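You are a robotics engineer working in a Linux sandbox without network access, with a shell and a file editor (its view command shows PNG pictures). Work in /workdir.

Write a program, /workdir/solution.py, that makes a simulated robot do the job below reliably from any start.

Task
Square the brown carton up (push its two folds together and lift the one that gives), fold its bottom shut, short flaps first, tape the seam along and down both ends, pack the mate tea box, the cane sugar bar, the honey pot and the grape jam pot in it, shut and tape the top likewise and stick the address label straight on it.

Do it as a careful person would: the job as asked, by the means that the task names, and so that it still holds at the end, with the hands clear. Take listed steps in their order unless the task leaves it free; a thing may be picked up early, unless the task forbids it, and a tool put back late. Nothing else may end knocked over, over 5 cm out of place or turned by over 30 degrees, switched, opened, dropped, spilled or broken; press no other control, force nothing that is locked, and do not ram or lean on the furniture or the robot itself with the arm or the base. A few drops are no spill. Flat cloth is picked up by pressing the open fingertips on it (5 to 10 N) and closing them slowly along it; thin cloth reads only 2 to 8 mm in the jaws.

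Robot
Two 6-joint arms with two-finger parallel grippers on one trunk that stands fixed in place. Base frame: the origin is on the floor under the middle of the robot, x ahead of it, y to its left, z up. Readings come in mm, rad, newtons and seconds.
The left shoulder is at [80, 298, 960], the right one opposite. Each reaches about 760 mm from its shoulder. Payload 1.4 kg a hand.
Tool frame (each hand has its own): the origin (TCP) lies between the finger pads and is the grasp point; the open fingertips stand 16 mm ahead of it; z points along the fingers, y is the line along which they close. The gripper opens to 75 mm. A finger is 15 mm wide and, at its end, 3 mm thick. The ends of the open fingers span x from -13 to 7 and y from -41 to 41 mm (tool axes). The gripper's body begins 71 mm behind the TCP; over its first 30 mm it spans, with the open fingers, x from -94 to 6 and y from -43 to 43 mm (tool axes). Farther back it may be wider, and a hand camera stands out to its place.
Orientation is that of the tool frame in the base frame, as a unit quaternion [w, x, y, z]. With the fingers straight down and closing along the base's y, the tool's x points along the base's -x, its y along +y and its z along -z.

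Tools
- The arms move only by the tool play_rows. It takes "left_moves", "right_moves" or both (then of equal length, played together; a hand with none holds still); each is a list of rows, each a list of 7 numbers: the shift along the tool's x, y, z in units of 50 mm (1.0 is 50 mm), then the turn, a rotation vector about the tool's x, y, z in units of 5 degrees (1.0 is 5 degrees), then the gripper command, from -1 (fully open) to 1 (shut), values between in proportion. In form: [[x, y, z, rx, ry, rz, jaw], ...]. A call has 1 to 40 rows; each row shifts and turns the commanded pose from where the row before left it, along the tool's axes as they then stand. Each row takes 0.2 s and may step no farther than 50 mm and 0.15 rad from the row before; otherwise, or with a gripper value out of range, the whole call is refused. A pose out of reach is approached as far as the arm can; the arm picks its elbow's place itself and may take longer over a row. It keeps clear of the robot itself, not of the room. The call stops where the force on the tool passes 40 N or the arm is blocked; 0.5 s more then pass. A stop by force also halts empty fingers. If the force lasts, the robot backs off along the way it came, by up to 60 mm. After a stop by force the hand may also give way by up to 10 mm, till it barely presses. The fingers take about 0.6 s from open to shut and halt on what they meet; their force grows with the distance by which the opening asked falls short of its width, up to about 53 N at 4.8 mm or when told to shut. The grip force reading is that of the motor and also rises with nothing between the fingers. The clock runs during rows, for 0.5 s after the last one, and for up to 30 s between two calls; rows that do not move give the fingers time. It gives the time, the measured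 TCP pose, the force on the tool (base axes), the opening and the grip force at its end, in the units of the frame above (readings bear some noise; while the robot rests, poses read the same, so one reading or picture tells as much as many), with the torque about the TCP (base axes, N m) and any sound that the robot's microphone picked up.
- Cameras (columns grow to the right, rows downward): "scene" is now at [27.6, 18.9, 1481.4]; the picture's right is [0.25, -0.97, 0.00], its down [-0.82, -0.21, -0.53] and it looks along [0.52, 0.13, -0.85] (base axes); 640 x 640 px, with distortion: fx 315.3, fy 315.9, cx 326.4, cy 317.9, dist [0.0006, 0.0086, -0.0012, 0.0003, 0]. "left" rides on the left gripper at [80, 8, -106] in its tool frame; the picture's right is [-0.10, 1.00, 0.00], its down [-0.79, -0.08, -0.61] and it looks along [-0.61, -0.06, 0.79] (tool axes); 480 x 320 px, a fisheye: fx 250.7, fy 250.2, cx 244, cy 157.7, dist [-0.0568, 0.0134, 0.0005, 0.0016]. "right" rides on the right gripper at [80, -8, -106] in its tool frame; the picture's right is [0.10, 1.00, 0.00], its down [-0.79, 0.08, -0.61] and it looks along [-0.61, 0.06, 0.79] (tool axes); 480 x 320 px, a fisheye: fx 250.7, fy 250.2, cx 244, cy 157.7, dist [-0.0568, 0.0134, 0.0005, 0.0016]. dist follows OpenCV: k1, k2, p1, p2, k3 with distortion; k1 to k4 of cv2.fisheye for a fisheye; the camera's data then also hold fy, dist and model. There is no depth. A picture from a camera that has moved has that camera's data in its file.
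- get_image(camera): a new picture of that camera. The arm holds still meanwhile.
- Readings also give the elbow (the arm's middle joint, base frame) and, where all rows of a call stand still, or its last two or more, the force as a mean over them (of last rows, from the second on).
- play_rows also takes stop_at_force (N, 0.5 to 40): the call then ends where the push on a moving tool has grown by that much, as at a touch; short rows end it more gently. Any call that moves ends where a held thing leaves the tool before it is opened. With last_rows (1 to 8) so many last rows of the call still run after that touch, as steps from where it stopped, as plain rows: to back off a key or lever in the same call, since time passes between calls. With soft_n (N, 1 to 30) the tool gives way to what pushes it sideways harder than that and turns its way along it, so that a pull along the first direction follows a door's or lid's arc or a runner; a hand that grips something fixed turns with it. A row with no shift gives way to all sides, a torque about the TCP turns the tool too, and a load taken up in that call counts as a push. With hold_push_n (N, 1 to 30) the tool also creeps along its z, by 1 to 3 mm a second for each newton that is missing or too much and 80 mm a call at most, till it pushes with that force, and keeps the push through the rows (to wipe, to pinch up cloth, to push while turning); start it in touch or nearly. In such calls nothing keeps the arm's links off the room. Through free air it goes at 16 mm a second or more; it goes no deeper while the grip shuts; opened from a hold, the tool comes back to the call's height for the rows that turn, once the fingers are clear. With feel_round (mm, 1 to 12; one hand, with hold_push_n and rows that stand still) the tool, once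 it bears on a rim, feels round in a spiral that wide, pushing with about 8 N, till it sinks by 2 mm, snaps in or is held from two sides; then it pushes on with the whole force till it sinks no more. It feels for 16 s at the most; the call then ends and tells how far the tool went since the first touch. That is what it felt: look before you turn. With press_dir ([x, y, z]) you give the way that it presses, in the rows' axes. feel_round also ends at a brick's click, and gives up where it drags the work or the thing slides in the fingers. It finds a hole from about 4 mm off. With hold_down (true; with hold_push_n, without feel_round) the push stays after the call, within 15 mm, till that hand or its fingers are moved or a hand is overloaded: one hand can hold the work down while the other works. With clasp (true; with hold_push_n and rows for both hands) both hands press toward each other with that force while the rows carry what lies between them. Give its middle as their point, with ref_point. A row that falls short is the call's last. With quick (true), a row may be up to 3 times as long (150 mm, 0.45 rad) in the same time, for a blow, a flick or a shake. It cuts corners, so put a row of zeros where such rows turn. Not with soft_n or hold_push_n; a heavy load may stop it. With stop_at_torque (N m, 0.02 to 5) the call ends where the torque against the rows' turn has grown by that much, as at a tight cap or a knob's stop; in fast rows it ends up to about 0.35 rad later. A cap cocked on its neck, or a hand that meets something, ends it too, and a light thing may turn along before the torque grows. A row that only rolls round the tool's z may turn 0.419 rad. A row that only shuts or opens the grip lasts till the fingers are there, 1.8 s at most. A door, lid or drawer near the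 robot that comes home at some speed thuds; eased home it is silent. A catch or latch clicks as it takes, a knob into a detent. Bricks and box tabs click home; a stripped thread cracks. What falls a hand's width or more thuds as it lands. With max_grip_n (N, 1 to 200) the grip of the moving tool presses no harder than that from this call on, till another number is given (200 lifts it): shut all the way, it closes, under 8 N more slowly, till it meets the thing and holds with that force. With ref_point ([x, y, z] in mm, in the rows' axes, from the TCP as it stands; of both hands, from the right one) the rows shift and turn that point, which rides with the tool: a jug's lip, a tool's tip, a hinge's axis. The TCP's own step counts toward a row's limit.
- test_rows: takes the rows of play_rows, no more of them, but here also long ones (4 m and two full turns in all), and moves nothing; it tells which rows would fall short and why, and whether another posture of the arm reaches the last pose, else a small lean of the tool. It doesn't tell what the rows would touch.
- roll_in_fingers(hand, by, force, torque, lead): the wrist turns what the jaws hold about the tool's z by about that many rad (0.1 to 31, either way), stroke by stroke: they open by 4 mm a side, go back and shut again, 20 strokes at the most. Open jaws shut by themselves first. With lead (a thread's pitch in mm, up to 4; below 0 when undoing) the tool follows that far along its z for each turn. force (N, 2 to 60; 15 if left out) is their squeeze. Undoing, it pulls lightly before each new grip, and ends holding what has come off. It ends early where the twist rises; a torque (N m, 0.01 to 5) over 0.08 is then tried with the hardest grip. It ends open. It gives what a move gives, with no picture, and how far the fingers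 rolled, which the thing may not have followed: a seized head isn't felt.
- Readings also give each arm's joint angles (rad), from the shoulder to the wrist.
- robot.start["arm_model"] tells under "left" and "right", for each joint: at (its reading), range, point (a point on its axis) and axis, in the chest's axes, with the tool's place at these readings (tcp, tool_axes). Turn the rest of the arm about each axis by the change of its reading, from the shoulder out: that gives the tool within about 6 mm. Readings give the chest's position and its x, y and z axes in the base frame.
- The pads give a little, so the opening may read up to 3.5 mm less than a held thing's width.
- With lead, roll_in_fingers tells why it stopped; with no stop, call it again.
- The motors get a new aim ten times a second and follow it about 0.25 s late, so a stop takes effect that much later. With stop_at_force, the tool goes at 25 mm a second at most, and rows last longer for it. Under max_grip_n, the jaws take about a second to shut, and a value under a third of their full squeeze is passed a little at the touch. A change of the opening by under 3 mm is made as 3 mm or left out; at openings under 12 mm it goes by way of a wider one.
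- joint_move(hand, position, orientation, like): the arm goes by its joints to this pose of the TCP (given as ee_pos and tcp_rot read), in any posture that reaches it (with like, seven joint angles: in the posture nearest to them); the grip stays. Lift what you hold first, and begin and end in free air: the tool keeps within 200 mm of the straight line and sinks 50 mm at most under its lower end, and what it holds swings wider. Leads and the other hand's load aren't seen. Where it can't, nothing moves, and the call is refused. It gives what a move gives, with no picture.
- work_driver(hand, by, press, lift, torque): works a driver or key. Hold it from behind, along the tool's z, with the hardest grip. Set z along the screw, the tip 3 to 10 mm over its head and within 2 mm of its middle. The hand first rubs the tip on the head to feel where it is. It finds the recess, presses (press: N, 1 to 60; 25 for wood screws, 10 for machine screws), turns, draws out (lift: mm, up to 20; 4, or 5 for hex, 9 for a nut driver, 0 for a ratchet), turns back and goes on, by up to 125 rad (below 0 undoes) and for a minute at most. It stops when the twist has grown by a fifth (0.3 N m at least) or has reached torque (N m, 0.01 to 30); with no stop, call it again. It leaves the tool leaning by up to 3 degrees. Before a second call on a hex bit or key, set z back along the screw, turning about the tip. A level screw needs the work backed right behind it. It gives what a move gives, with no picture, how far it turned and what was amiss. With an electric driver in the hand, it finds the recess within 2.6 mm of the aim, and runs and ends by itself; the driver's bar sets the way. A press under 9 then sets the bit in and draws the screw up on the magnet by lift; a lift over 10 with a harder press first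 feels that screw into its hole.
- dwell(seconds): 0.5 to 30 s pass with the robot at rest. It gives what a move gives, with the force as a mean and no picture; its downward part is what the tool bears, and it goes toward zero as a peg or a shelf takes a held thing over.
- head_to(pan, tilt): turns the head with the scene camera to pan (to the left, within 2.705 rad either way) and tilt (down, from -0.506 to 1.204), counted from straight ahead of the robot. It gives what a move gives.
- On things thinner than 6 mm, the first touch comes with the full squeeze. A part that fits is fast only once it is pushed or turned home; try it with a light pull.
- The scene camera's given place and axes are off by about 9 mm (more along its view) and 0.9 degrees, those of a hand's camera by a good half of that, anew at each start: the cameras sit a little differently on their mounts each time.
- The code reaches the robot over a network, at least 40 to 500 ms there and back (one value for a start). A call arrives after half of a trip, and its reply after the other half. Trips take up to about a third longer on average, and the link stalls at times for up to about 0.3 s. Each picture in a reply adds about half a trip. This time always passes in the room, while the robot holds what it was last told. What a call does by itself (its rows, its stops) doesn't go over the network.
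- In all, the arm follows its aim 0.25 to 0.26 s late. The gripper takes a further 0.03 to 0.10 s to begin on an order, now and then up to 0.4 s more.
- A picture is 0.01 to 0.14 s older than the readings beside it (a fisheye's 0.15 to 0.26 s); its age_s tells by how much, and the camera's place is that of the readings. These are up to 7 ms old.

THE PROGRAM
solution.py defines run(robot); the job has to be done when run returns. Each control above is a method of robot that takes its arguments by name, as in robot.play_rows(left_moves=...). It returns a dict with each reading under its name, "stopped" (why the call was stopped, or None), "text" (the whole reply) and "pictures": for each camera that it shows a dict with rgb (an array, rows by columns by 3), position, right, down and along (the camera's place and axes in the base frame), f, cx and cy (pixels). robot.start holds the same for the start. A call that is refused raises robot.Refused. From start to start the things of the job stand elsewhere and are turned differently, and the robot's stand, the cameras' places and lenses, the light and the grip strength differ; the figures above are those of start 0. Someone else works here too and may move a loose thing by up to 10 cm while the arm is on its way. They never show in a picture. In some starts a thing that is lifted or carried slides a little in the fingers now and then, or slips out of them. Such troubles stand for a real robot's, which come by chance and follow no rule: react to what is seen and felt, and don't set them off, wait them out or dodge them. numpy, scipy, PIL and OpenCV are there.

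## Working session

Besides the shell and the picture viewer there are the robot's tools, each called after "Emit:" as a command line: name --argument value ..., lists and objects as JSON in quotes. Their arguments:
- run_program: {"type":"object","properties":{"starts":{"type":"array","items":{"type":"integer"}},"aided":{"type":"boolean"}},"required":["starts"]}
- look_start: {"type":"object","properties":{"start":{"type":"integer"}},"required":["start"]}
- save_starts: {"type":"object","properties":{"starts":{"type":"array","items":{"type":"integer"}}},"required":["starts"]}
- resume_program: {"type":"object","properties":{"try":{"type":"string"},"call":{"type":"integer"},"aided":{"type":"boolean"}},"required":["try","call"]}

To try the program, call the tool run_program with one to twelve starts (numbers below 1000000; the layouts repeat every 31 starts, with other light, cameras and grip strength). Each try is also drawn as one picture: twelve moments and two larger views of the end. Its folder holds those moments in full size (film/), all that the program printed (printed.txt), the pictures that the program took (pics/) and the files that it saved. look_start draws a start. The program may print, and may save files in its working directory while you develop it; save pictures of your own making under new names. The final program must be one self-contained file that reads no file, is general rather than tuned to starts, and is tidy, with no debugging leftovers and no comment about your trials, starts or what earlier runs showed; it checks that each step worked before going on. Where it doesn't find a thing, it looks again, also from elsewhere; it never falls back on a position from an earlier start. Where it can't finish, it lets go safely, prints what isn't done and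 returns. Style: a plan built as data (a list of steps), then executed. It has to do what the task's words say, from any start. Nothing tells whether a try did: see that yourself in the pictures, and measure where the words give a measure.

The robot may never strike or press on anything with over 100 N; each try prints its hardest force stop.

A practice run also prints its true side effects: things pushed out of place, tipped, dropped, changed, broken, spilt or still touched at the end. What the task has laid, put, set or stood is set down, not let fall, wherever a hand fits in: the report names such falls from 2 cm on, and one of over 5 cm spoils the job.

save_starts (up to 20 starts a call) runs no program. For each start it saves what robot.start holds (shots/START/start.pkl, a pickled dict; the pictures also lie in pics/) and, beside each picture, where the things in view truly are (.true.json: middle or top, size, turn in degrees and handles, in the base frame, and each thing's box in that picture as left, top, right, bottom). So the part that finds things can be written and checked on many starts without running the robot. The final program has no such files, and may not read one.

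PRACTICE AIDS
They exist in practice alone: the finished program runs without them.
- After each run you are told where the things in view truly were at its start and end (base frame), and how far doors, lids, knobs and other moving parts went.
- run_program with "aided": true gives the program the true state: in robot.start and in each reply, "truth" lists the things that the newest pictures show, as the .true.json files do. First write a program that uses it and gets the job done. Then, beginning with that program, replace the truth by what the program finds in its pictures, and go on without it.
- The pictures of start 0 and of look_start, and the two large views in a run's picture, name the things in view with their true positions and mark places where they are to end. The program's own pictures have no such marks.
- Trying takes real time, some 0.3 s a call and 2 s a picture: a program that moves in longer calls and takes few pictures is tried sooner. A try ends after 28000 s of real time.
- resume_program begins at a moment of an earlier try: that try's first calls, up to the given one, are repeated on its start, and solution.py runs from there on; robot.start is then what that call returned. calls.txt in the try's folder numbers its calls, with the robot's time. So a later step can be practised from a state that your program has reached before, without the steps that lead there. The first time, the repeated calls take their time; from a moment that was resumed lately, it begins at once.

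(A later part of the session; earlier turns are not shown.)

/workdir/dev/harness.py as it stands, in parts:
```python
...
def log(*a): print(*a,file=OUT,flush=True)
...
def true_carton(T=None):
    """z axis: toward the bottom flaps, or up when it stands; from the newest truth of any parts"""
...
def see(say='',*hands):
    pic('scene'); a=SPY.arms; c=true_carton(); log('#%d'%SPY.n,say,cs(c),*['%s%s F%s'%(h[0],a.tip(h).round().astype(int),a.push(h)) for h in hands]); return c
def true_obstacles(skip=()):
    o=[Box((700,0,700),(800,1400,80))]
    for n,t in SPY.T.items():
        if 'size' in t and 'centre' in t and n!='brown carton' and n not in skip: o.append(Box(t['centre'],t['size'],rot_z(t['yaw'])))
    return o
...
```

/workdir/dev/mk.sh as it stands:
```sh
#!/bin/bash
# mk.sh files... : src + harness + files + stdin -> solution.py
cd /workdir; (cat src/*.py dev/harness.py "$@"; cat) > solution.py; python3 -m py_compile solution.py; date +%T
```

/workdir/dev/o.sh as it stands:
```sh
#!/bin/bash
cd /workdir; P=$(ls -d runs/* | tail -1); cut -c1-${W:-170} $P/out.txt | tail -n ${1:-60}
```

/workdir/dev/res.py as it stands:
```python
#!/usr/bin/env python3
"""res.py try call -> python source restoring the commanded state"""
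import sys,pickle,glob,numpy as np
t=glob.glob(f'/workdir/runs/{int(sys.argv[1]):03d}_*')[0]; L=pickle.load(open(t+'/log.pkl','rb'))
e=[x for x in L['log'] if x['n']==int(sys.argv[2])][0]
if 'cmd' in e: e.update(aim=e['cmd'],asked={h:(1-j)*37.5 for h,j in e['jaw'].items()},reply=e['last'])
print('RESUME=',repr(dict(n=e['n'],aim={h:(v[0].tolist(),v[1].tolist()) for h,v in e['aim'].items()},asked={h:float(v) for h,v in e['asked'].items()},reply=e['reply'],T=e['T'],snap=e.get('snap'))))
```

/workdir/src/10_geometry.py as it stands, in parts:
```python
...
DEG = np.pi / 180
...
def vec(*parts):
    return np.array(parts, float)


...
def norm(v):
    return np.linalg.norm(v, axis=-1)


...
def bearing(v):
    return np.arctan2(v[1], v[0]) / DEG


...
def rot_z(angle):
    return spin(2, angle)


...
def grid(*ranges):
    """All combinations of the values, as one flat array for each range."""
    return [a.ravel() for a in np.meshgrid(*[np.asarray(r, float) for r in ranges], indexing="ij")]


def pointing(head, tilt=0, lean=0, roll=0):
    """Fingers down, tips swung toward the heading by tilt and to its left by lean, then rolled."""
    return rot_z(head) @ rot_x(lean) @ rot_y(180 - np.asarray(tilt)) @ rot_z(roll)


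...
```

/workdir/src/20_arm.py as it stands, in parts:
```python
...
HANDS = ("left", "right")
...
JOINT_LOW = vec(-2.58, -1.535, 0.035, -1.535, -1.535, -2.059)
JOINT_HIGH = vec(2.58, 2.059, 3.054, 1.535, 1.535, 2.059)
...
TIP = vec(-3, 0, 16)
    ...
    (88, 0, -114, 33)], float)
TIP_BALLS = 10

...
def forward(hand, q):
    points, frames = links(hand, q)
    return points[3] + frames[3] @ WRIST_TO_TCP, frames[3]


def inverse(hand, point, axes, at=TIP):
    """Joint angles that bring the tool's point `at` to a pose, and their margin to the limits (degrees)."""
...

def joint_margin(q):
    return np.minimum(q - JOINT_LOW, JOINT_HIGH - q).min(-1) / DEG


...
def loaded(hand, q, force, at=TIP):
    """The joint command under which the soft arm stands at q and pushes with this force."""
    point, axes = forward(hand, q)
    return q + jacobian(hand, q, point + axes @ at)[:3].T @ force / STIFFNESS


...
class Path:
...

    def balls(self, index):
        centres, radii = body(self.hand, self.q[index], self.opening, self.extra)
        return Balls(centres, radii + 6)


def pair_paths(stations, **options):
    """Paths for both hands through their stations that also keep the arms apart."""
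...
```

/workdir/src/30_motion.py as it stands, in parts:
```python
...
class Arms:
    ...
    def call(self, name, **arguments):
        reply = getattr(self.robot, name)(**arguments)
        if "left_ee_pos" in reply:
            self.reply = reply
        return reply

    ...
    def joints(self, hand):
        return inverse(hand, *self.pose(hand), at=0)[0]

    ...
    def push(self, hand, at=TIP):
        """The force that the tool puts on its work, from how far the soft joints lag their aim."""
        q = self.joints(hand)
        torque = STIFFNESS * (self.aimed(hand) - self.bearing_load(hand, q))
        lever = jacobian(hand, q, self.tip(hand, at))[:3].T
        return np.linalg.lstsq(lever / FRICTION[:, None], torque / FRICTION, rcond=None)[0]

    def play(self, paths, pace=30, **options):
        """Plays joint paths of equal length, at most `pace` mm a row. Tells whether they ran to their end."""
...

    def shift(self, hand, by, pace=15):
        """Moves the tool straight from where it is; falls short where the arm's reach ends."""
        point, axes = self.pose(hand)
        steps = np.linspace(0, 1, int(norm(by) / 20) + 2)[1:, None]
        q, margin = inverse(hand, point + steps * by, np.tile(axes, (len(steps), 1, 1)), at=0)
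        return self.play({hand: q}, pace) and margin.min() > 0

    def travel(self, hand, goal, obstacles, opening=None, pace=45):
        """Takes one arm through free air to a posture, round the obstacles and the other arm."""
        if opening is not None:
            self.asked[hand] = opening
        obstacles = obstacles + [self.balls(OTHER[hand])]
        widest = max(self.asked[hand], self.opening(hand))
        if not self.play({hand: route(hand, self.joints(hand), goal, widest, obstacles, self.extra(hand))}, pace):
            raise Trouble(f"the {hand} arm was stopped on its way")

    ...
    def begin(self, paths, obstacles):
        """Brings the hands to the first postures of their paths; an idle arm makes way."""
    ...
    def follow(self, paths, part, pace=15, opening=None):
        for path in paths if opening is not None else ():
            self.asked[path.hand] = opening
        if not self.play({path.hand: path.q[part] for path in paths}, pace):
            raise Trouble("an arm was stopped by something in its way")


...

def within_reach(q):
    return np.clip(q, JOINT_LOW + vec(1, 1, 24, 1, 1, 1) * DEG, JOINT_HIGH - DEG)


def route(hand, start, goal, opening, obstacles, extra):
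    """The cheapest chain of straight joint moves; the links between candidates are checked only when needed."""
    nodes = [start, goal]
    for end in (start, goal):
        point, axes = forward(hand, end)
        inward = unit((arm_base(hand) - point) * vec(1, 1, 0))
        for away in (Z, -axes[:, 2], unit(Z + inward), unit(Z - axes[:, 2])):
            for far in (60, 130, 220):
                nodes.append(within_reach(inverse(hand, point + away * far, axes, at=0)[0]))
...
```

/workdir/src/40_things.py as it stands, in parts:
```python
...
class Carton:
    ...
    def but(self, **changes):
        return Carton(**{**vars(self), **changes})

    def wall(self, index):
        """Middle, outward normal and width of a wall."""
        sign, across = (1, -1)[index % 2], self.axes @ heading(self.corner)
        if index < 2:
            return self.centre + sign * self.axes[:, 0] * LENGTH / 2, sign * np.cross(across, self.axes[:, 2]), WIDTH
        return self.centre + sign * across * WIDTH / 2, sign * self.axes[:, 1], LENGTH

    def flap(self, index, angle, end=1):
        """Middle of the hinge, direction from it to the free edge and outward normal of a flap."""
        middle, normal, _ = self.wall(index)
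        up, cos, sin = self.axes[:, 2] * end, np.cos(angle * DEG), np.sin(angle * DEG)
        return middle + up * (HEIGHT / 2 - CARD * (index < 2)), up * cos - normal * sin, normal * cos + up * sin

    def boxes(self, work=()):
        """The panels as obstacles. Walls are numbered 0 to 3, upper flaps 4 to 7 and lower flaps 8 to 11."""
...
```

View /workdir/v/a.png

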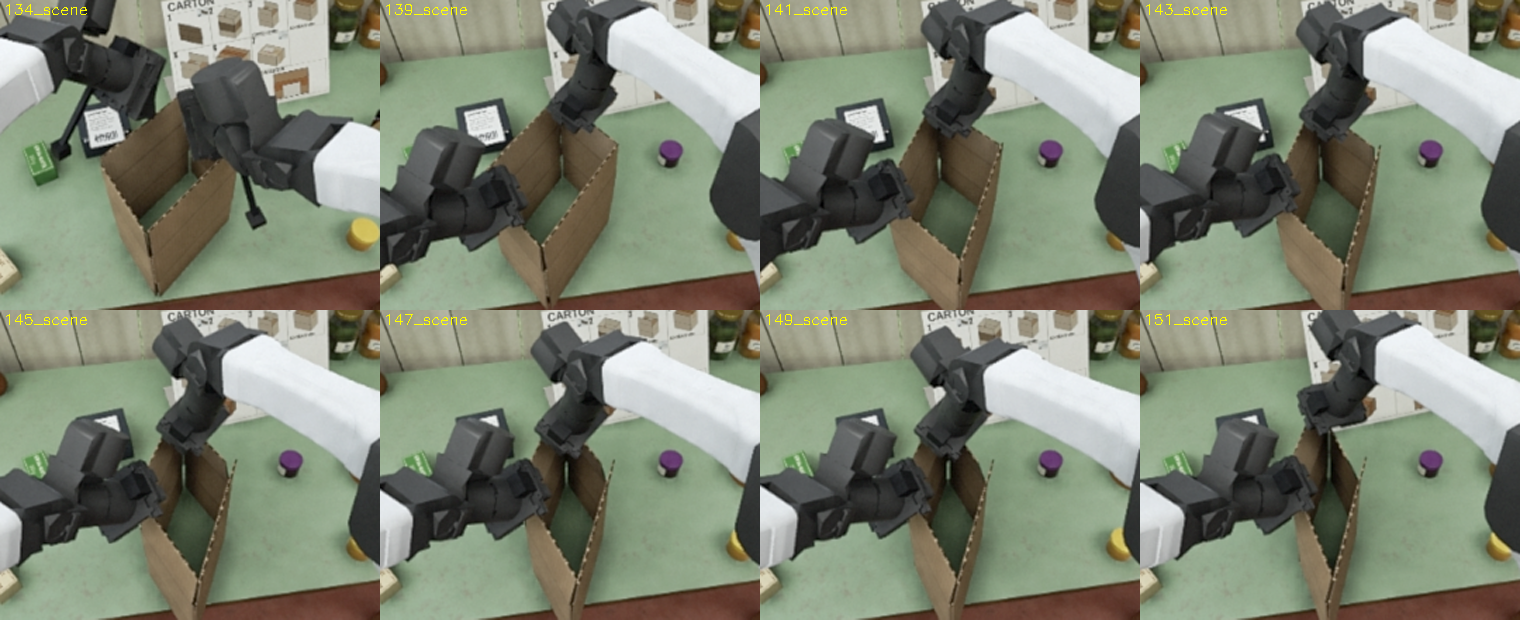

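```bash
cd /workdir; python3 - <<'EOF'
s=open('src/20_arm.py').read()
s=s.replace("TIP_BALLS = 10","TIP_BALLS = 4")
s=s.replace('''def joint_margin(q):''','''def nearest(hand, point, axes, at=TIP):
    """As inverse, but the attitude gives way where the wrist is at its limits."""
    for _ in range(8):
        q = within_reach(inverse(hand, point, axes, at)[0], 3)
        axes = forward(hand, q)[1]
    return q


def within_reach(q, margin=1):
    return np.clip(q, JOINT_LOW + (vec(0, 0, 23, 0, 0, 0) + margin) * DEG, JOINT_HIGH - margin * DEG)


def backed(hand, q, by):
    point, axes = forward(hand, q)
    return nearest(hand, point + axes @ TIP + by, axes)


def touching(point, normal, axes):
    """Where the middle of the shut fingertips is when they touch a face at this point."""
    return point + normal * (np.abs(normal @ axes) @ vec(8, 2.5, 0))[..., None]


def joint_margin(q):''')
s=s.replace('''    def balls(self, index):''','''    def padded(self, before, after):
        """Adds a posture at each end, shifted by these vectors, for coming and going."""
        self.q = np.vstack([backed(self.hand, self.q[0], before), self.q, backed(self.hand, self.q[-1], after)])
        return self

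    def balls(self, index):''')
open('src/20_arm.py','w').write(s)
s=open('src/30_motion.py').read()
a=s.index('def within_reach'); b=s.index('def route'); s=s[:a]+s[b:]
a=s.index('    def shift'); b=s.index('    def travel')
s=s[:a]+'''    def shift(self, hand, by, pace=15):
        """Moves the fingertips straight from where they are."""
        steps = np.linspace(0, 1, int(norm(by) / 20) + 2)[1:]
        return self.play({hand: [backed(hand, self.joints(hand), by * step) for step in steps]}, pace)

'''+s[b:]
open('src/30_motion.py','w').write(s)
EOF
cat > dev/ex_fold.py <<'EOF'
def pinch_stations(poses,k,o,end=1):
    t,l,r,s=grid(range(-60,61,15),(-8,0,8),(0,180),(-70,-35,0,35,70) if k>1 else (-35,0,35)); st=[]
    for c in poses:
        hinge,d,n=c.flap(k,(c.upper if end>0 else c.lower)[k],end); e=np.cross(n,d); F=np.column_stack([e,n,d])
        st.append((hinge+d*48+e*s[:,None],F@pointing(0,t,l,r),o+c.boxes(),abs(t)/200+abs(s)/300+abs(l)/8))
    return st
def sides(c,pair):
    left=2*pair+int(c.wall(2*pair)[1][1]<0); return {'left':left,'right':left^1}
def true_up(a,c,o,corner=90):
    g=c.but(corner=corner)
    O=[list(pair_paths({h:pinch_stations([c,g],sides(c,pair)[h],o) for h in HANDS},opening=40,rigid=True,roomy=14).values()) for pair in (0,1)]
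    log('true_up',[[(p.hand,round(p.strain,1),round(p.cost,1),p.picks[0]) for p in P] for P in O])
    P=[p.padded(Z*50,Z*50) for p in min(O,key=lambda P:sum(p.strain+p.cost for p in P))]
    a.begin(P,o+c.boxes()); a.follow(P,[1]); a.follow(P,[1]*5,opening=0); a.follow(P,[2],8); a.follow(P,[2,2,2,3],opening=40)
def fold_plan(c,pair,angles,o,s=58):
    """both hands push a pair of flaps with closed tips"""
    c=c.but(corner=90)
    S={}; ks=sides(c,pair); tl,ln,ro=grid(range(0,76,15),(-30,-15,0,15,30),range(0,360,30))
    for h in HANDS:
        k=ks[h]; A=pointing(bearing(-c.wall(k)[1]),tl,ln,ro); S[h]=[]
        for ang,gap in angles:
            up=list(c.upper); up[k]=up[k^1]=ang; cc=c.but(upper=up); hinge,d,n=cc.flap(k,ang)
            S[h].append((touching(hinge+d*s+n*(2+gap),n,A),A,o+cc.boxes(work=[4+k]),(ln/30)**2*.1))
    P=list(pair_paths(S,roomy=10).values())
    for p in P: log(p.hand,'strain %.1f'%p.strain,np.c_[tl,ln,ro][p.picks[::3]].astype(int).tolist())
    return P
EOF
dev/mk.sh dev/_r.py dev/ex_fold.py <<'EOF'
def main(a):
    o=true_obstacles(); c=see('start')
    for i in range(2):
        if abs(c.corner-90)>4: true_up(a,c,o,90+(90-c.corner)*.2); c=see('trued')
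    A=[(0,30),(0,0)]+[(x,0) for x in range(15,136,15)]
    P=fold_plan(c,0,A,o); a.begin(P,o+c.boxes())
    for k in range(1,8):
        a.follow(P,[k],10); c=see('fold %d'%A[k][0],*HANDS)
        if min(c.upper[:2])<A[k][0]-35: return
    for k in (6,5,4,3): a.follow(P,[k],10); see('back %d'%A[k][0],*HANDS)
    a.follow(P,[4,5,6,7],10)
    for k in range(8,11): a.follow(P,[k],10); see('fold %d'%A[k][0],*HANDS)
    for k in (9,8,7,6,5): a.follow(P,[k],10); see('back %d'%A[k][0],*HANDS)
EOF
time python3 dev/fake.py 5 | cut -c1-300 | head -12
```

```text
05:55:07
true_up [[('left', np.float64(0.4), np.float64(0.3), 100), ('right', np.float64(0.0), np.float64(0.2), 46)], [('left', np.float64(0.0), np.float64(0.3), 191), ('right', np.float64(0.4), np.float64(0.6), 100)]]
true_up [[('left', np.float64(0.4), np.float64(0.3), 100), ('right', np.float64(0.0), np.float64(0.2), 46)], [('left', np.float64(0.0), np.float64(0.3), 191), ('right', np.float64(0.4), np.float64(0.6), 100)]]
left strain 0.4 [[45, 0, 0], [45, 0, 0], [45, 0, 0], [15, 0, 0]]
right strain 1.2 [[15, -30, 210], [15, -30, 180], [15, -30, 120], [15, -15, 90]]

real	0m7.881s
user	0m7.261s
sys	0m0.516s
```

Emit:
resume_program --try "029_start5" --call 101 --aided true

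```text
start 5: the program ran to its end; ended at 260 s after 25 calls; force stops 0; side effects: farm carton back bottom is still touched; farm carton right bottom is still touched; picture: runs/032_start5/film.png
truly, at the start (base frame, mm): brown carton middle [423.0, -1.0, 742.0], turned -76.0 degrees; mate tea box middle [645.0, 262.0, 761.0], turned -159.0 degrees; brown carton inside top [380.0, -11.0, 818.0], turned -76.0 degrees; cane sugar bar middle [397.0, 318.0, 758.0], turned 39.0 degrees; honey pot middle [362.0, -393.0, 763.0], turned 47.0 degrees; grape jam pot middle [581.0, -316.0, 763.0], turned 133.0 degrees; address label middle [689.0, 104.0, 815.0], turned -81.0 degrees; red tape gun middle [504.0, -516.0, 769.0], turned 2.0 degrees; brown carton right bottom flap middle [385.0, -201.0, 744.0], turned to -0.0 degrees (shut 90.0, open 0.0); brown carton back bottom flap middle [373.0, -167.0, 751.0], turned to 0.0 degrees (shut 90.0, open 0.0); brown carton right wall middle [468.0, -180.0, 744.0], turned to 2.0 degrees (shut 90.0, open 0.0)
truly, at the end (base frame, mm): brown carton middle [338.0, -66.0, 866.0], turned -24.0 degrees; mate tea box middle [645.0, 262.0, 761.0], turned -159.0 degrees; brown carton inside top [369.0, 4.0, 911.0], turned -24.0 degrees; cane sugar bar middle [397.0, 318.0, 758.0], turned 39.0 degrees; honey pot middle [362.0, -393.0, 763.0], turned 47.0 degrees; grape jam pot middle [581.0, -316.0, 763.0], turned 133.0 degrees; address label middle [689.0, 104.0, 815.0], turned -81.0 degrees; brown carton right bottom flap middle [509.0, -84.0, 951.0], turned to 4.1 degrees (shut 90.0, open 0.0); brown carton left bottom flap middle [309.0, 7.0, 951.0], turned to 1.5 degrees (shut 90.0, open 0.0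); brown carton back bottom flap middle [481.0, -12.0, 955.0], turned to -1.2 degrees (shut 90.0, open 0.0); brown carton right wall middle [511.0, -86.0, 866.0], turned to 43.5 degrees (shut 90.0, open 0.0); brown carton left wall middle [309.0, 7.0, 866.0], turned to 43.5 degrees (shut 90.0, open 0.0); brown carton front bottom flap middle [338.0, -66.0, 955.0], turned to -0.0 degrees (shut 90.0, open 0.0); brown carton back wall middle [481.0, -13.0, 866.0], turned to 136.5 degrees (shut 90.0, open 0.0); brown carton left top flap middle [309.0, 7.0, 782.0], turned to 0.0 degrees (shut 90.0, open 0.0); brown carton right top flap middle [510.0, -86.0, 782.0], turned to -0.0 degrees (shut 90.0, open 0.0)
truly, parts that move: brown carton right bottom flap turns from 90 (shut) to 0 (open) degrees: -0 at the start, -0 to 5.3 on the way, 4.1 at the end; brown carton back bottom flap turns from 90 (shut) to 0 (open) degrees: 0 at the start, -1.5 to 0 on the way, -1.2 at the end; brown carton right wall turns from 90 (shut) to 0 (open) degrees: 2 at the start, 2 to 97.7 on the way, 43.5 at the end; brown carton front bottom flap turns from 90 (shut) to 0 (open) degrees: 1.4 at the start, -0 to 1.4 on the way, -0 at the end; brown carton left bottom flap turns from 90 (shut) to 0 (open) degrees: 0.4 at the start, -0.9 to 6.4 on the way, 1.5 at the end; brown carton back wall turns from 90 (shut) to 0 (open) degrees: 106.3 at the start, 82.3 to 136.5 on the way, 136.5 at the end; brown carton left wall turns from 90 (shut) to 0 (open) degrees: 73.7 at the start, 43.5 to 97.7 on the way, 43.5 at the end; brown carton back top flap turns from 90 (shut) to 0 (open) degrees: 0.8 at the start, 0.7 to 0.9 on the way, 0.7 at the end
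```

```bash
cd /workdir; W=190 dev/o.sh
```

```text
#102 start C[445 -32 866] yaw -49 up [ 0  0 57] corner 74 U[ 0  0 -2  1] L[0 0 1 1]
true_up [[('left', np.float64(0.4), np.float64(0.3), 100), ('right', np.float64(0.0), np.float64(0.2), 46)], [('left', np.float64(0.0), np.float64(0.3), 191), ('right', np.float64(0.4), np.f
#109 trued C[446 -31 866] yaw -47 up [ 0  0 57] corner 94 U[ 1  0 -1  1] L[0 0 1 1]
true_up [[('left', np.float64(0.2), np.float64(0.3), 101), ('right', np.float64(0.0), np.float64(0.2), 46)], [('left', np.float64(0.0), np.float64(0.2), 192), ('right', np.float64(0.2), np.f
#116 trued C[444 -28 866] yaw -47 up [ 0  0 57] corner 92 U[ 1 -1 -1  1] L[0 0 1 1]
left strain 0.4 [[45, 0, 0], [45, 0, 0], [45, 0, 0], [15, 0, 0]]
right strain 1.5 [[0, -30, 180], [15, -30, 150], [0, -30, 120], [15, -15, 90]]
#120 fold 0 C[442 -25 866] yaw -47 up [ 0  0 57] corner 90 U[ 1 -1 -1  1] L[0 0 1 1] l[361  61 969] F[ 0.3 -0.4 -0.1] r[ 529 -118  971] F[0.  0.3 0.3]
#122 fold 15 C[443 -27 866] yaw -47 up [ 0  0 57] corner 88 U[ 5  6 -1  1] L[0 0 1 1] l[370  52 965] F[ 0.1 -0.5  0.5] r[ 526 -113  969] F[-0.3  1.6 -0.6]
#124 fold 30 C[411 -46 866] yaw -27 up [ 0  0 57] corner 59 U[ 5  4 -1  0] L[0 0 1 1] l[379  42 959] F[ 1.2 -1.7 -0.4] r[ 515 -101  968] F[-1.   1.4 -0.6]
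#126 fold 45 C[410 -39 866] yaw -24 up [ 0  0 57] corner 44 U[ 4  2 -1  0] L[0 0 1 0] l[386  33 946] F[ 1.5 -1.6  0.1] r[507 -93 959] F[-0.7  1.9 -1.2]
```

```bash
cd /workdir; cat >> dev/ex_fold.py <<'EOF'
def pad_plan(c,pair,angles,o,s=58,w=44):
    c=c.but(corner=90); S={}; ks=sides(c,pair); tl,ln,ro=grid((-10,0,10,20,30,40),(-30,-20,-10,0,10,20,30),(90,270))
    for h in HANDS:
        k=ks[h]; inward=-c.wall(k)[1]; A=pointing(bearing(inward),tl,ln,ro); S[h]=[]; y=A[:,:,1]*np.sign(A[:,:,1]@inward)[:,None]
        for ang,gap in angles:
            up=list(c.upper); up[k]=up[k^1]=ang; cc=c.but(upper=up); hinge,d,n=cc.flap(k,ang)
            S[h].append((hinge+d*s+n*(2+gap)+y*w/2 if gap<40 else hinge+d*(s+gap)+y*w/2+n*14,A,o+[b for i,b in enumerate(cc.boxes()) if i!=4+k],(ln/20)**2*.2+((tl-ang/4)/20)**2*.3))
    P=list(pair_paths(S,roomy=10,opening=w).values())
    for p in P: log(p.hand,'strain %.1f'%p.strain,np.c_[tl,ln,ro][p.picks[::2]].astype(int).tolist())
    return P
EOF
dev/res.py 32 116 > dev/_r.py; dev/mk.sh dev/_r.py dev/ex_fold.py <<'EOF'
def main(a):
    o=true_obstacles(); c=see('start')
    A=[(0,40),(0,10)]+[(x,0) for x in range(15,136,15)]
    P=pad_plan(c,0,A,o); a.begin(P,o+c.boxes())
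    a.follow(P,[1],10); c=see('in',*HANDS)
    for ks in ([2,3],[4,5],[6,7]):
        a.follow(P,ks,10); c=see('fold %d'%A[ks[-1]][0],*HANDS)
        if min(c.upper[:2])<A[ks[-1]][0]-35: return
    for k in (6,5,4,3): a.follow(P,[k],10); see('back %d'%A[k][0],*HANDS)
    a.follow(P,[4,5,6,7],10)
    for k in range(8,11): a.follow(P,[k],10); see('fold %d'%A[k][0],*HANDS)
    for k in (9,8,7,6,5): a.follow(P,[k],10); see('back %d'%A[k][0],*HANDS)
EOF
time python3 dev/fake.py 5 | cut -c1-300 | head -12
```

```text
05:58:40
right strain 0.8 [[-10, -30, 90], [-10, -20, 90], [0, -20, 90], [20, -20, 90], [20, -20, 90], [10, -20, 90]]
left strain 0.8 [[20, 0, 270], [10, 0, 270], [10, 0, 270], [20, 0, 270], [20, 20, 270], [10, 20, 270]]

real	0m4.241s
user	0m3.603s
sys	0m0.355s
```

Emit:
resume_program --try "032_start5" --call 116 --aided true

```text
start 5: the program ran to its end; ended at 257 s after 9 calls; force stops 0; side effects: farm carton left bottom is still touched; farm carton right bottom is still touched; picture: runs/033_start5/film.png
truly, at the start (base frame, mm): brown carton middle [423.0, -1.0, 742.0], turned -76.0 degrees; mate tea box middle [645.0, 262.0, 761.0], turned -159.0 degrees; brown carton inside top [380.0, -11.0, 818.0], turned -76.0 degrees; cane sugar bar middle [397.0, 318.0, 758.0], turned 39.0 degrees; honey pot middle [362.0, -393.0, 763.0], turned 47.0 degrees; grape jam pot middle [581.0, -316.0, 763.0], turned 133.0 degrees; address label middle [689.0, 104.0, 815.0], turned -81.0 degrees; red tape gun middle [504.0, -516.0, 769.0], turned 2.0 degrees; brown carton right bottom flap middle [385.0, -201.0, 744.0], turned to -0.0 degrees (shut 90.0, open 0.0); brown carton back bottom flap middle [373.0, -167.0, 751.0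], turned to 0.0 degrees (shut 90.0, open 0.0); brown carton right wall middle [468.0, -180.0, 744.0], turned to 2.0 degrees (shut 90.0, open 0.0)
truly, at the end (base frame, mm): brown carton middle [390.0, -79.0, 866.0], turned -46.0 degrees; mate tea box middle [645.0, 262.0, 761.0], turned -159.0 degrees; brown carton inside top [445.0, -26.0, 911.0], turned -46.0 degrees; cane sugar bar middle [397.0, 318.0, 758.0], turned 39.0 degrees; honey pot middle [362.0, -393.0, 763.0], turned 47.0 degrees; grape jam pot middle [581.0, -316.0, 763.0], turned 133.0 degrees; address label middle [689.0, 104.0, 815.0], turned -81.0 degrees; brown carton right bottom flap middle [514.0, -98.0, 949.0], turned to 18.7 degrees (shut 90.0, open 0.0); brown carton left bottom flap middle [388.0, 33.0, 937.0], turned to 51.6 degrees (shut 90.0, open 0.0); brown carton front bottom flap middle [390.0, -79.0, 955.0], turned to 1.3 degrees (shut 90.0, open 0.0); brown carton back bottom flap middle [501.0, 28.0, 955.0], turned to -1.4 degrees (shut 90.0, open 0.0); brown carton left wall middle [367.0, 55.0, 866.0], turned to 90.1 degrees (shut 90.0, open 0.0); brown carton right wall middle [522.0, -107.0, 866.0], turned to 90.1 degrees (shut 90.0, open 0.0); brown carton back wall middle [500.0, 27.0, 866.0], turned to 89.9 degrees (shut 90.0, open 0.0); brown carton left top flap middle [367.0, 55.0, 782.0], turned to 0.0 degrees (shut 90.0, open 0.0); brown carton right top flap middle [522.0, -107.0, 782.0], turned to -0.0 degrees (shut 90.0, open 0.0)
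truly, parts that move: brown carton right bottom flap turns from 90 (shut) to 0 (open) degrees: -0 at the start, -0 to 18.7 on the way, 18.7 at the end; brown carton back bottom flap turns from 90 (shut) to 0 (open) degrees: 0 at the start, -1.5 to 0 on the way, -1.4 at the end; brown carton right wall turns from 90 (shut) to 0 (open) degrees: 2 at the start, 2 to 97.7 on the way, 90.1 at the end; brown carton front bottom flap turns from 90 (shut) to 0 (open) degrees: 1.4 at the start, 1.3 to 1.4 on the way, 1.3 at the end; brown carton left bottom flap turns from 90 (shut) to 0 (open) degrees: 0.4 at the start, -0.9 to 51.6 on the way, 51.6 at the end; brown carton back wall turns from 90 (shut) to 0 (open) degrees: 106.3 at the start, 82.3 to 106.3 on the way, 89.9 at the end; brown carton left wall turns from 90 (shut) to 0 (open) degrees: 73.7 at the start, 73.7 to 97.7 on the way, 90.1 at the end; brown carton back top flap turns from 90 (shut) to 0 (open) degrees: 0.8 at the start, 0.8 to 0.8 on the way, 0.8 at the end
```

```bash
cd /workdir; W=190 dev/o.sh
```

```text
#117 start C[444 -28 866] yaw -47 up [ 0  0 57] corner 92 U[ 1 -1 -1  1] L[0 0 1 1]
right strain 0.8 [[-10, -30, 90], [-10, -20, 90], [0, -20, 90], [20, -20, 90], [20, -20, 90], [10, -20, 90]]
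left strain 0.8 [[20, 0, 270], [10, 0, 270], [10, 0, 270], [20, 0, 270], [20, 20, 270], [10, 20, 270]]
#121 in C[444 -28 866] yaw -47 up [ 0  0 57] corner 92 U[ 1 -1 -1  1] L[0 0 1 1] l[375  47 974] F[-0.1  0.2  0.1] r[ 516 -103  969] F[ 0.2 -0.2 -0.2]
#123 fold 30 C[444 -28 867] yaw -47 up [ 0  0 57] corner 91 U[ 9 10 -1  1] L[0 0 1 1] l[389  31 972] F[ 2.  -2.6 -3. ] r[500 -87 965] F[-1.5  2.5 -0.1]
#125 fold 60 C[445 -26 866] yaw -46 up [ 0  0 57] corner 90 U[19 52 -1  1] L[0 0 1 1] l[411   9 955] F[ 1.6 -2.5 -2.5] r[495 -78 964] F[-2.4  4.3 -4.5]
```

```bash
cd /workdir; dev/res.py 33 125 > dev/_r.py; dev/mk.sh dev/_r.py dev/ex_fold.py <<'EOF'
def main(a):
    o=true_obstacles(); c=true_carton().but(centre=vec(444,-28,866),axes=rot_z(-47))
    A=[(0,40),(0,10)]+[(x,0) for x in range(15,151,15)]
    P=pad_plan(c,0,A,o)
    for k in (6,7): a.follow(P,[k],10); c=see('fold %d'%A[k][0],*HANDS)
    for k in (5,3,2): a.follow(P,[k+1,k],10); see('back %d'%A[k][0],*HANDS)
    a.follow(P,[3,4,5,6,7],10)
    for k in range(8,11): a.follow(P,[k],10); see('fold %d'%A[k][0],*HANDS)
    for k in (8,6,4): a.follow(P,[k+1,k],10); see('back %d'%A[k][0],*HANDS)
    a.call('dwell',seconds=20); see('dwell')
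EOF
time python3 dev/fake.py 5 | cut -c1-300 | head -12
```

```text
06:00:52
right strain 3.0 [[-10, -30, 90], [-10, -20, 90], [0, -20, 90], [20, -20, 90], [20, -20, 90], [10, -20, 90]]
left strain 2.5 [[10, 10, 90], [10, 0, 90], [20, -10, 90], [20, -10, 90], [20, -20, 90], [10, -20, 90]]

real	0m9.122s
user	0m8.532s
sys	0m0.253s
```

Emit:
resume_program --try "033_start5" --call 125 --aided true

```text
start 5: the program ran to its end; ended at 338 s after 26 calls; force stops 0; side effects: none; picture: runs/034_start5/film.png
truly, at the start (base frame, mm): brown carton middle [423.0, -1.0, 742.0], turned -76.0 degrees; mate tea box middle [645.0, 262.0, 761.0], turned -159.0 degrees; brown carton inside top [380.0, -11.0, 818.0], turned -76.0 degrees; cane sugar bar middle [397.0, 318.0, 758.0], turned 39.0 degrees; honey pot middle [362.0, -393.0, 763.0], turned 47.0 degrees; grape jam pot middle [581.0, -316.0, 763.0], turned 133.0 degrees; address label middle [689.0, 104.0, 815.0], turned -81.0 degrees; red tape gun middle [504.0, -516.0, 769.0], turned 2.0 degrees; brown carton right bottom flap middle [385.0, -201.0, 744.0], turned to -0.0 degrees (shut 90.0, open 0.0); brown carton back bottom flap middle [373.0, -167.0, 751.0], turned to 0.0 degrees (shut 90.0, open 0.0); brown carton right wall middle [468.0, -180.0, 744.0], turned to 2.0 degrees (shut 90.0, open 0.0)
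truly, at the end (base frame, mm): brown carton middle [335.0, -19.0, 866.0], turned -59.0 degrees; mate tea box middle [645.0, 262.0, 761.0], turned -159.0 degrees; brown carton inside top [400.0, 21.0, 911.0], turned -59.0 degrees; cane sugar bar middle [397.0, 318.0, 758.0], turned 39.0 degrees; honey pot middle [362.0, -393.0, 763.0], turned 47.0 degrees; grape jam pot middle [581.0, -316.0, 763.0], turned 133.0 degrees; address label middle [689.0, 104.0, 815.0], turned -81.0 degrees; brown carton right bottom flap middle [458.0, -73.0, 951.0], turned to 5.8 degrees (shut 90.0, open 0.0); brown carton back bottom flap middle [469.0, 58.0, 955.0], turned to -1.3 degrees (shut 90.0, open 0.0); brown carton front bottom flap middle [334.0, -20.0, 955.0], turned to -1.5 degrees (shut 90.0, open 0.0); brown carton left bottom flap middle [353.0, 98.0, 946.0], turned to 30.6 degrees (shut 90.0, open 0.0); brown carton right wall middle [460.0, -76.0, 866.0], turned to 88.5 degrees (shut 90.0, open 0.0); brown carton back wall middle [468.0, 58.0, 866.0], turned to 91.5 degrees (shut 90.0, open 0.0); brown carton left wall middle [343.0, 115.0, 866.0], turned to 88.5 degrees (shut 90.0, open 0.0); brown carton right top flap middle [460.0, -76.0, 782.0], turned to -0.0 degrees (shut 90.0, open 0.0); brown carton back top flap middle [467.0, 57.0, 778.0], turned to 1.4 degrees (shut 90.0, open 0.0)
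truly, parts that move: brown carton right bottom flap turns from 90 (shut) to 0 (open) degrees: -0 at the start, -0 to 19.9 on the way, 5.8 at the end; brown carton back bottom flap turns from 90 (shut) to 0 (open) degrees: 0 at the start, -1.4 to 0 on the way, -1.3 at the end; brown carton right wall turns from 90 (shut) to 0 (open) degrees: 2 at the start, 2 to 92.3 on the way, 88.5 at the end; brown carton left bottom flap turns from 90 (shut) to 0 (open) degrees: -0.6 at the start, -0.6 to 54.5 on the way, 30.6 at the end; brown carton front bottom flap turns from 90 (shut) to 0 (open) degrees: 1.4 at the start, -10.3 to 1.4 on the way, -1.5 at the end; brown carton left wall turns from 90 (shut) to 0 (open) degrees: 92.3 at the start, 80.2 to 92.3 on the way, 88.5 at the end; brown carton back wall turns from 90 (shut) to 0 (open) degrees: 87.7 at the start, 87.7 to 99.8 on the way, 91.5 at the end; brown carton left top flap turns from 90 (shut) to 0 (open) degrees: 0 at the start, 0 to 0 on the way, 0 at the end
```

```bash
cd /workdir; W=190 dev/o.sh
```

```text
right strain 3.0 [[-10, -30, 90], [-10, -20, 90], [0, -20, 90], [20, -20, 90], [20, -20, 90], [10, -20, 90]]
left strain 2.5 [[10, 10, 90], [10, 0, 90], [20, -10, 90], [20, -10, 90], [20, -20, 90], [10, -20, 90]]
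#128 fold 75 C[423  28 868] yaw -61 up [-1 -1 57] corner 87 U[ 9 31 -1 -2] L[0 0 1 1] l[427  -6 944] F[-0.1  0.2 -1.1] r[466 -59 939] F[-0.5  0.3 -0.7]
#130 fold 90 C[420  30 868] yaw -61 up [-1 -1 57] corner 89 U[ 5 31 -1 -2] L[0 0 1 3] l[427  -8 943] F[ 3.  -1.8 -6. ] r[464 -56 926] F[-0.4  0.4 -1.4]
#132 back 60 C[416  22 866] yaw -65 up [ 0  0 57] corner 87 U[ 6 31 -1 -2] L[0 0 1 2] l[416   3 945] F[-0.1  0.7  1.9] r[470 -63 944] F[-0.1 -0.1  0.2]
#134 back 30 C[416  22 866] yaw -65 up [ 0  0 57] corner 87 U[ 6 31 -1 -2] L[0 0 1 2] l[403  18 968] F[-0.1  0.2  0. ] r[485 -76 965] F[ 0.  -0.  -0.5]
#136 back 15 C[418  16 866] yaw -64 up [ 0  0 57] corner 87 U[ 6 31 -1 -2] L[0 0 1 1] l[392  28 969] F[-0.2  0.1  1.4] r[496 -87 961] F[-0.  -0.3  1.3]
#139 fold 105 C[412  24 867] yaw -63 up [ 0  0 57] corner 90 U[ 4 31 -1 -2] L[0 0 1 3] l[425  -8 923] F[ 1.5 -0.9 -4.4] r[466 -58 919] F[-0.   1.3 -3.7]
#141 fold 120 C[411  24 866] yaw -63 up [ 0  0 57] corner 91 U[14 31 -1 -3] L[0 0 1 3] l[425 -12 921] F[ 3.  -1.3 -8. ] r[470 -53 917] F[ 1.8  1.3 -8.6]
#143 fold 135 C[412  24 866] yaw -63 up [ 0  0 57] corner 91 U[14 31 -1 -3] L[0 0 1 2] l[416  -8 910] F[  2.5  -0.2 -10.3] r[473 -55 916] F[  2.9   1.9 -11.5]
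#145 back 105 C[412  24 866] yaw -63 up [ 0  0 57] corner 91 U[ 4 31 -1 -3] L[0 0 2 2] l[425  -9 920] F[ 1.2  0.3 -3.7] r[469 -56 919] F[-0.6  1.1 -3.2]
#147 back 75 C[401  19 866] yaw -59 up [ 0  0 57] corner 88 U[ 6 31 -1 -2] L[0 0 1 2] l[422  -2 935] F[0.1 0.7 0.7] r[465 -60 938] F[-0.5  0.2 -0.6]
#149 back 45 C[401  19 866] yaw -59 up [ 0  0 57] corner 88 U[ 6 31 -1 -2] L[0 0 1 2] l[411   8 960] F[-0.1  0.5  1. ] r[476 -68 951] F[-0.1 -0.2  0.9]
#151 dwell C[401  19 866] yaw -59 up [ 0  0 57] corner 88 U[ 6 31 -1 -2] L[0 0 1 2]
```

```bash
cd /workdir
cat >> dev/ex_fold.py <<'EOF'
def pushed(P,c,pair,A,f):
    ks=sides(c,pair)
    for p in P:
        p.q=np.array([loaded(p.hand,q,-c.flap(ks[p.hand],ang)[2]*f*(gap==0)) for q,(ang,gap) in zip(p.q,A)])
    return P
EOF
dev/res.py 32 116 > dev/_r.py; dev/mk.sh dev/_r.py dev/ex_fold.py <<'EOF'
def main(a):
    o=true_obstacles(); c=see('start')
    A=[(0,40),(0,10)]+[(x,0) for x in range(15,136,15)]
    P=pushed(pad_plan(c,0,A,o),c,0,A,2); a.begin(P,o+c.boxes())
    a.follow(P,[1],10)
    for ks in ([2,3],[4,5],[6,7]): a.follow(P,ks,10); c=see('fold %d'%A[ks[-1]][0],*HANDS)
    if min(c.upper[:2])<50: return
    for k in (8,9,10): a.follow(P,[k],10); see('fold %d'%A[k][0],*HANDS)
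    for k in (8,6,4): a.follow(P,[k+1,k],10); see('back %d'%A[k][0],*HANDS)
    a.follow(P,[3,2,1,0]); a.call('dwell',seconds=20); see('dwell')
EOF
time python3 dev/fake.py 5 | cut -c1-300 | head -12
```

```text
06:04:02
right strain 0.8 [[-10, -30, 90], [-10, -20, 90], [0, -20, 90], [20, -20, 90], [20, -20, 90], [10, -20, 90]]
left strain 0.8 [[20, 0, 270], [10, 0, 270], [10, 0, 270], [20, 0, 270], [20, 20, 270], [10, 20, 270]]

real	0m3.911s
user	0m3.405s
sys	0m0.272s
```

Emit:
resume_program --try "032_start5" --call 116 --aided true

```text
start 5: the program ran to its end; ended at 305 s after 25 calls; force stops 0; side effects: none; picture: runs/035_start5/film.png
truly, at the start (base frame, mm): brown carton middle [423.0, -1.0, 742.0], turned -76.0 degrees; mate tea box middle [645.0, 262.0, 761.0], turned -159.0 degrees; brown carton inside top [380.0, -11.0, 818.0], turned -76.0 degrees; cane sugar bar middle [397.0, 318.0, 758.0], turned 39.0 degrees; honey pot middle [362.0, -393.0, 763.0], turned 47.0 degrees; grape jam pot middle [581.0, -316.0, 763.0], turned 133.0 degrees; address label middle [689.0, 104.0, 815.0], turned -81.0 degrees; red tape gun middle [504.0, -516.0, 769.0], turned 2.0 degrees; brown carton right bottom flap middle [385.0, -201.0, 744.0], turned to -0.0 degrees (shut 90.0, open 0.0); brown carton back bottom flap middle [373.0, -167.0, 751.0], turned to 0.0 degrees (shut 90.0, open 0.0); brown carton right wall middle [468.0, -180.0, 744.0], turned to 2.0 degrees (shut 90.0, open 0.0)
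truly, at the end (base frame, mm): brown carton middle [388.0, -70.0, 866.0], turned -51.0 degrees; mate tea box middle [645.0, 262.0, 761.0], turned -159.0 degrees; brown carton inside top [447.0, -22.0, 911.0], turned -51.0 degrees; cane sugar bar middle [397.0, 318.0, 758.0], turned 39.0 degrees; honey pot middle [362.0, -393.0, 763.0], turned 47.0 degrees; grape jam pot middle [581.0, -316.0, 763.0], turned 133.0 degrees; address label middle [689.0, 104.0, 815.0], turned -81.0 degrees; brown carton right bottom flap middle [494.0, -79.0, 923.0], turned to 75.3 degrees (shut 90.0, open 0.0); brown carton left bottom flap middle [400.0, 38.0, 921.0], turned to 78.6 degrees (shut 90.0, open 0.0); brown carton front bottom flap middle [389.0, -70.0, 955.0], turned to 1.2 degrees (shut 90.0, open 0.0); brown carton back bottom flap middle [506.0, 30.0, 955.0], turned to -1.5 degrees (shut 90.0, open 0.0); brown carton right wall middle [518.0, -107.0, 866.0], turned to 91.0 degrees (shut 90.0, open 0.0); brown carton left wall middle [376.0, 66.0, 866.0], turned to 91.0 degrees (shut 90.0, open 0.0); brown carton back wall middle [505.0, 29.0, 866.0], turned to 89.0 degrees (shut 90.0, open 0.0); brown carton right top flap middle [517.0, -107.0, 782.0], turned to -0.0 degrees (shut 90.0, open 0.0); brown carton left top flap middle [376.0, 66.0, 782.0], turned to 0.0 degrees (shut 90.0, open 0.0)
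truly, parts that move: brown carton right bottom flap turns from 90 (shut) to 0 (open) degrees: -0 at the start, -0 to 130.7 on the way, 75.3 at the end; brown carton back bottom flap turns from 90 (shut) to 0 (open) degrees: 0 at the start, -1.9 to 1.1 on the way, -1.5 at the end; brown carton right wall turns from 90 (shut) to 0 (open) degrees: 2 at the start, 2 to 92.3 on the way, 91 at the end; brown carton left bottom flap turns from 90 (shut) to 0 (open) degrees: -0.6 at the start, -0.6 to 138.6 on the way, 78.6 at the end; brown carton front bottom flap turns from 90 (shut) to 0 (open) degrees: 1.4 at the start, 1.2 to 1.4 on the way, 1.2 at the end; brown carton left wall turns from 90 (shut) to 0 (open) degrees: 92.3 at the start, 90.9 to 92.3 on the way, 91 at the end; brown carton back wall turns from 90 (shut) to 0 (open) degrees: 87.7 at the start, 87.7 to 89.1 on the way, 89 at the end; brown carton left top flap turns from 90 (shut) to 0 (open) degrees: 0 at the start, 0 to 0 on the way, 0 at the end
```

```bash
cd /workdir; W=190 dev/o.sh
```

```text
#117 start C[444 -28 866] yaw -47 up [ 0  0 57] corner 92 U[ 1 -1 -1  1] L[0 0 1 1]
right strain 0.8 [[-10, -30, 90], [-10, -20, 90], [0, -20, 90], [20, -20, 90], [20, -20, 90], [10, -20, 90]]
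left strain 0.8 [[20, 0, 270], [10, 0, 270], [10, 0, 270], [20, 0, 270], [20, 20, 270], [10, 20, 270]]
#122 fold 30 C[444 -28 866] yaw -47 up [ 0  0 57] corner 92 U[13 15 -1  1] L[0 0 1 1] l[394  27 973] F[ 2.1 -2.8 -3.6] r[497 -85 966] F[-2.5  3.2 -1.3]
#124 fold 60 C[445 -28 866] yaw -47 up [ 0  0 57] corner 92 U[44 57 -1  1] L[0 0 1 1] l[418   5 954] F[ 1.  -1.9 -2.7] r[478 -67 957] F[-1.2  2.8 -4.5]
#126 fold 90 C[445 -27 866] yaw -47 up [ 0  0 57] corner 92 U[86 81  1  1] L[0 0 1 1] l[422  -3 934] F[ 1.2 -1.9 -5.8] r[466 -56 928] F[ 0.5  1.2 -3.9]
#128 fold 105 C[445 -27 866] yaw -47 up [ 0  0 57] corner 92 U[103 108   1   1] L[0 0 1 1] l[420  -4 913] F[ 0.8 -0.3 -3.9] r[467 -58 913] F[ 0.8  0.9 -3.8]
#130 fold 120 C[445 -27 866] yaw -47 up [ 0  0 57] corner 92 U[122 126   1   1] L[0 0 1 1] l[415   1 896] F[ 0.4 -0.1 -3.2] r[472 -60 892] F[ 1.  -0.2 -3. ]
#132 fold 135 C[445 -28 866] yaw -47 up [ 0  0 57] corner 92 U[131 139   1   1] L[0 0 1 1] l[411   7 882] F[-0.3  0.7 -3.4] r[476 -65 884] F[ 1.2 -0.2 -3.4]
#134 back 105 C[444 -27 866] yaw -47 up [ 0  0 57] corner 91 U[110 115   1   1] L[0 0 1 1] l[419  -3 904] F[-1.   0.5 -0.8] r[469 -58 906] F[-0.2  0.2 -1.7]
#136 back 75 C[447 -21 866] yaw -50 up [ 0  0 57] corner 91 U[83 83 -2  1] L[0 0 1 1] l[419  -2 931] F[-0.5  0.6  0.7] r[464 -56 933] F[ 0.1  0.3 -0.8]
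#138 back 45 C[447 -20 866] yaw -51 up [ 0  0 57] corner 91 U[75 79 -2  1] L[0 0 1 0] l[416   4 958] F[-0.1  0.1 -0.2] r[469 -62 946] F[-0.1 -0.4  1. ]
#141 dwell C[447 -20 866] yaw -51 up [ 0  0 57] corner 91 U[75 79 -2  1] L[0 0 1 0]
```

```bash
cd /workdir
dev/res.py 35 141 > dev/_r.py; dev/mk.sh dev/_r.py dev/ex_fold.py <<'EOF'
def main(a):
    o=true_obstacles(); c=true_carton()
    A=[(0,25),(0,4)]+[(x,0) for x in range(15,91,15)]
    P=pushed(fold_plan(c,1,A,o,55),c,1,A,3); a.begin(P,o+c.boxes())
    a.follow(P,[1],10)
    for k in range(2,8):
        a.follow(P,[k],10); c=see('fold %d'%A[k][0],*HANDS)
        if max(norm(a.push(h)) for h in HANDS)>16: return
    for h in HANDS: a.shift(h,Z*60)
    see('off')
EOF
time python3 dev/fake.py 5 | cut -c1-300 | head -12
```

```text
06:06:27
left strain 0.7 [[0, 30, 150], [15, 30, 150], [15, 30, 150]]
right strain 0.1 [[45, 0, 60], [45, 0, 60], [45, 0, 60]]

real	0m3.576s
user	0m3.461s
sys	0m0.227s
```

Emit:
resume_program --try "035_start5" --call 141 --aided true

```text
start 5: the program ran to its end; ended at 328 s after 15 calls; force stops 0; side effects: farm carton is still touched; farm carton back bottom is still touched; farm carton front bottom is still touched; picture: runs/036_start5/film.png
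truly, at the start (base frame, mm): brown carton middle [423.0, -1.0, 742.0], turned -76.0 degrees; mate tea box middle [645.0, 262.0, 761.0], turned -159.0 degrees; brown carton inside top [380.0, -11.0, 818.0], turned -76.0 degrees; cane sugar bar middle [397.0, 318.0, 758.0], turned 39.0 degrees; honey pot middle [362.0, -393.0, 763.0], turned 47.0 degrees; grape jam pot middle [581.0, -316.0, 763.0], turned 133.0 degrees; address label middle [689.0, 104.0, 815.0], turned -81.0 degrees; red tape gun middle [504.0, -516.0, 769.0], turned 2.0 degrees; brown carton right bottom flap middle [385.0, -201.0, 744.0], turned to -0.0 degrees (shut 90.0, open 0.0); brown carton back bottom flap middle [373.0, -167.0, 751.0], turned to 0.0 degrees (shut 90.0, open 0.0); brown carton right wall middle [468.0, -180.0, 744.0], turned to 2.0 degrees (shut 90.0, open 0.0)
truly, at the end (base frame, mm): brown carton middle [400.0, -58.0, 866.0], turned -53.0 degrees; mate tea box middle [645.0, 262.0, 761.0], turned -159.0 degrees; brown carton inside top [461.0, -12.0, 910.0], turned -53.0 degrees; cane sugar bar middle [397.0, 318.0, 758.0], turned 39.0 degrees; honey pot middle [362.0, -393.0, 763.0], turned 47.0 degrees; grape jam pot middle [581.0, -316.0, 763.0], turned 133.0 degrees; address label middle [689.0, 104.0, 815.0], turned -81.0 degrees; brown carton back bottom flap middle [516.0, 30.0, 954.0], turned to 12.7 degrees (shut 90.0, open 0.0); brown carton front bottom flap middle [401.0, -57.0, 955.0], turned to 2.8 degrees (shut 90.0, open 0.0); brown carton back wall middle [522.0, 35.0, 866.0], turned to 89.7 degrees (shut 90.0, open 0.0); brown carton left bottom flap middle [417.0, 48.0, 920.0], turned to 78.7 degrees (shut 90.0, open 0.0); brown carton right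 bottom flap middle [506.0, -71.0, 922.0], turned to 75.8 degrees (shut 90.0, open 0.0); brown carton front top flap middle [396.0, -61.0, 777.0], turned to -7.7 degrees (shut 90.0, open 0.0); brown carton left wall middle [394.0, 78.0, 866.0], turned to 90.2 degrees (shut 90.0, open 0.0); brown carton right wall middle [528.0, -101.0, 866.0], turned to 90.3 degrees (shut 90.0, open 0.0); brown carton back top flap middle [518.0, 31.0, 777.0], turned to 8.7 degrees (shut 90.0, open 0.0)
truly, parts that move: brown carton right bottom flap turns from 90 (shut) to 0 (open) degrees: -0 at the start, -0 to 130.7 on the way, 75.8 at the end; brown carton back bottom flap turns from 90 (shut) to 0 (open) degrees: 0 at the start, -1.9 to 12.7 on the way, 12.7 at the end; brown carton right wall turns from 90 (shut) to 0 (open) degrees: 2 at the start, 2 to 92.3 on the way, 90.3 at the end; brown carton left bottom flap turns from 90 (shut) to 0 (open) degrees: -0.6 at the start, -0.6 to 138.6 on the way, 78.7 at the end; brown carton front bottom flap turns from 90 (shut) to 0 (open) degrees: 1.4 at the start, 1.2 to 9.8 on the way, 2.8 at the end; brown carton left wall turns from 90 (shut) to 0 (open) degrees: 92.3 at the start, 89.1 to 92.3 on the way, 90.2 at the end; brown carton back wall turns from 90 (shut) to 0 (open) degrees: 87.7 at the start, 87.7 to 90.9 on the way, 89.7 at the end; brown carton left top flap turns from 90 (shut) to 0 (open) degrees: 0 at the start, 0 to 0 on the way, 0 at the end
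```

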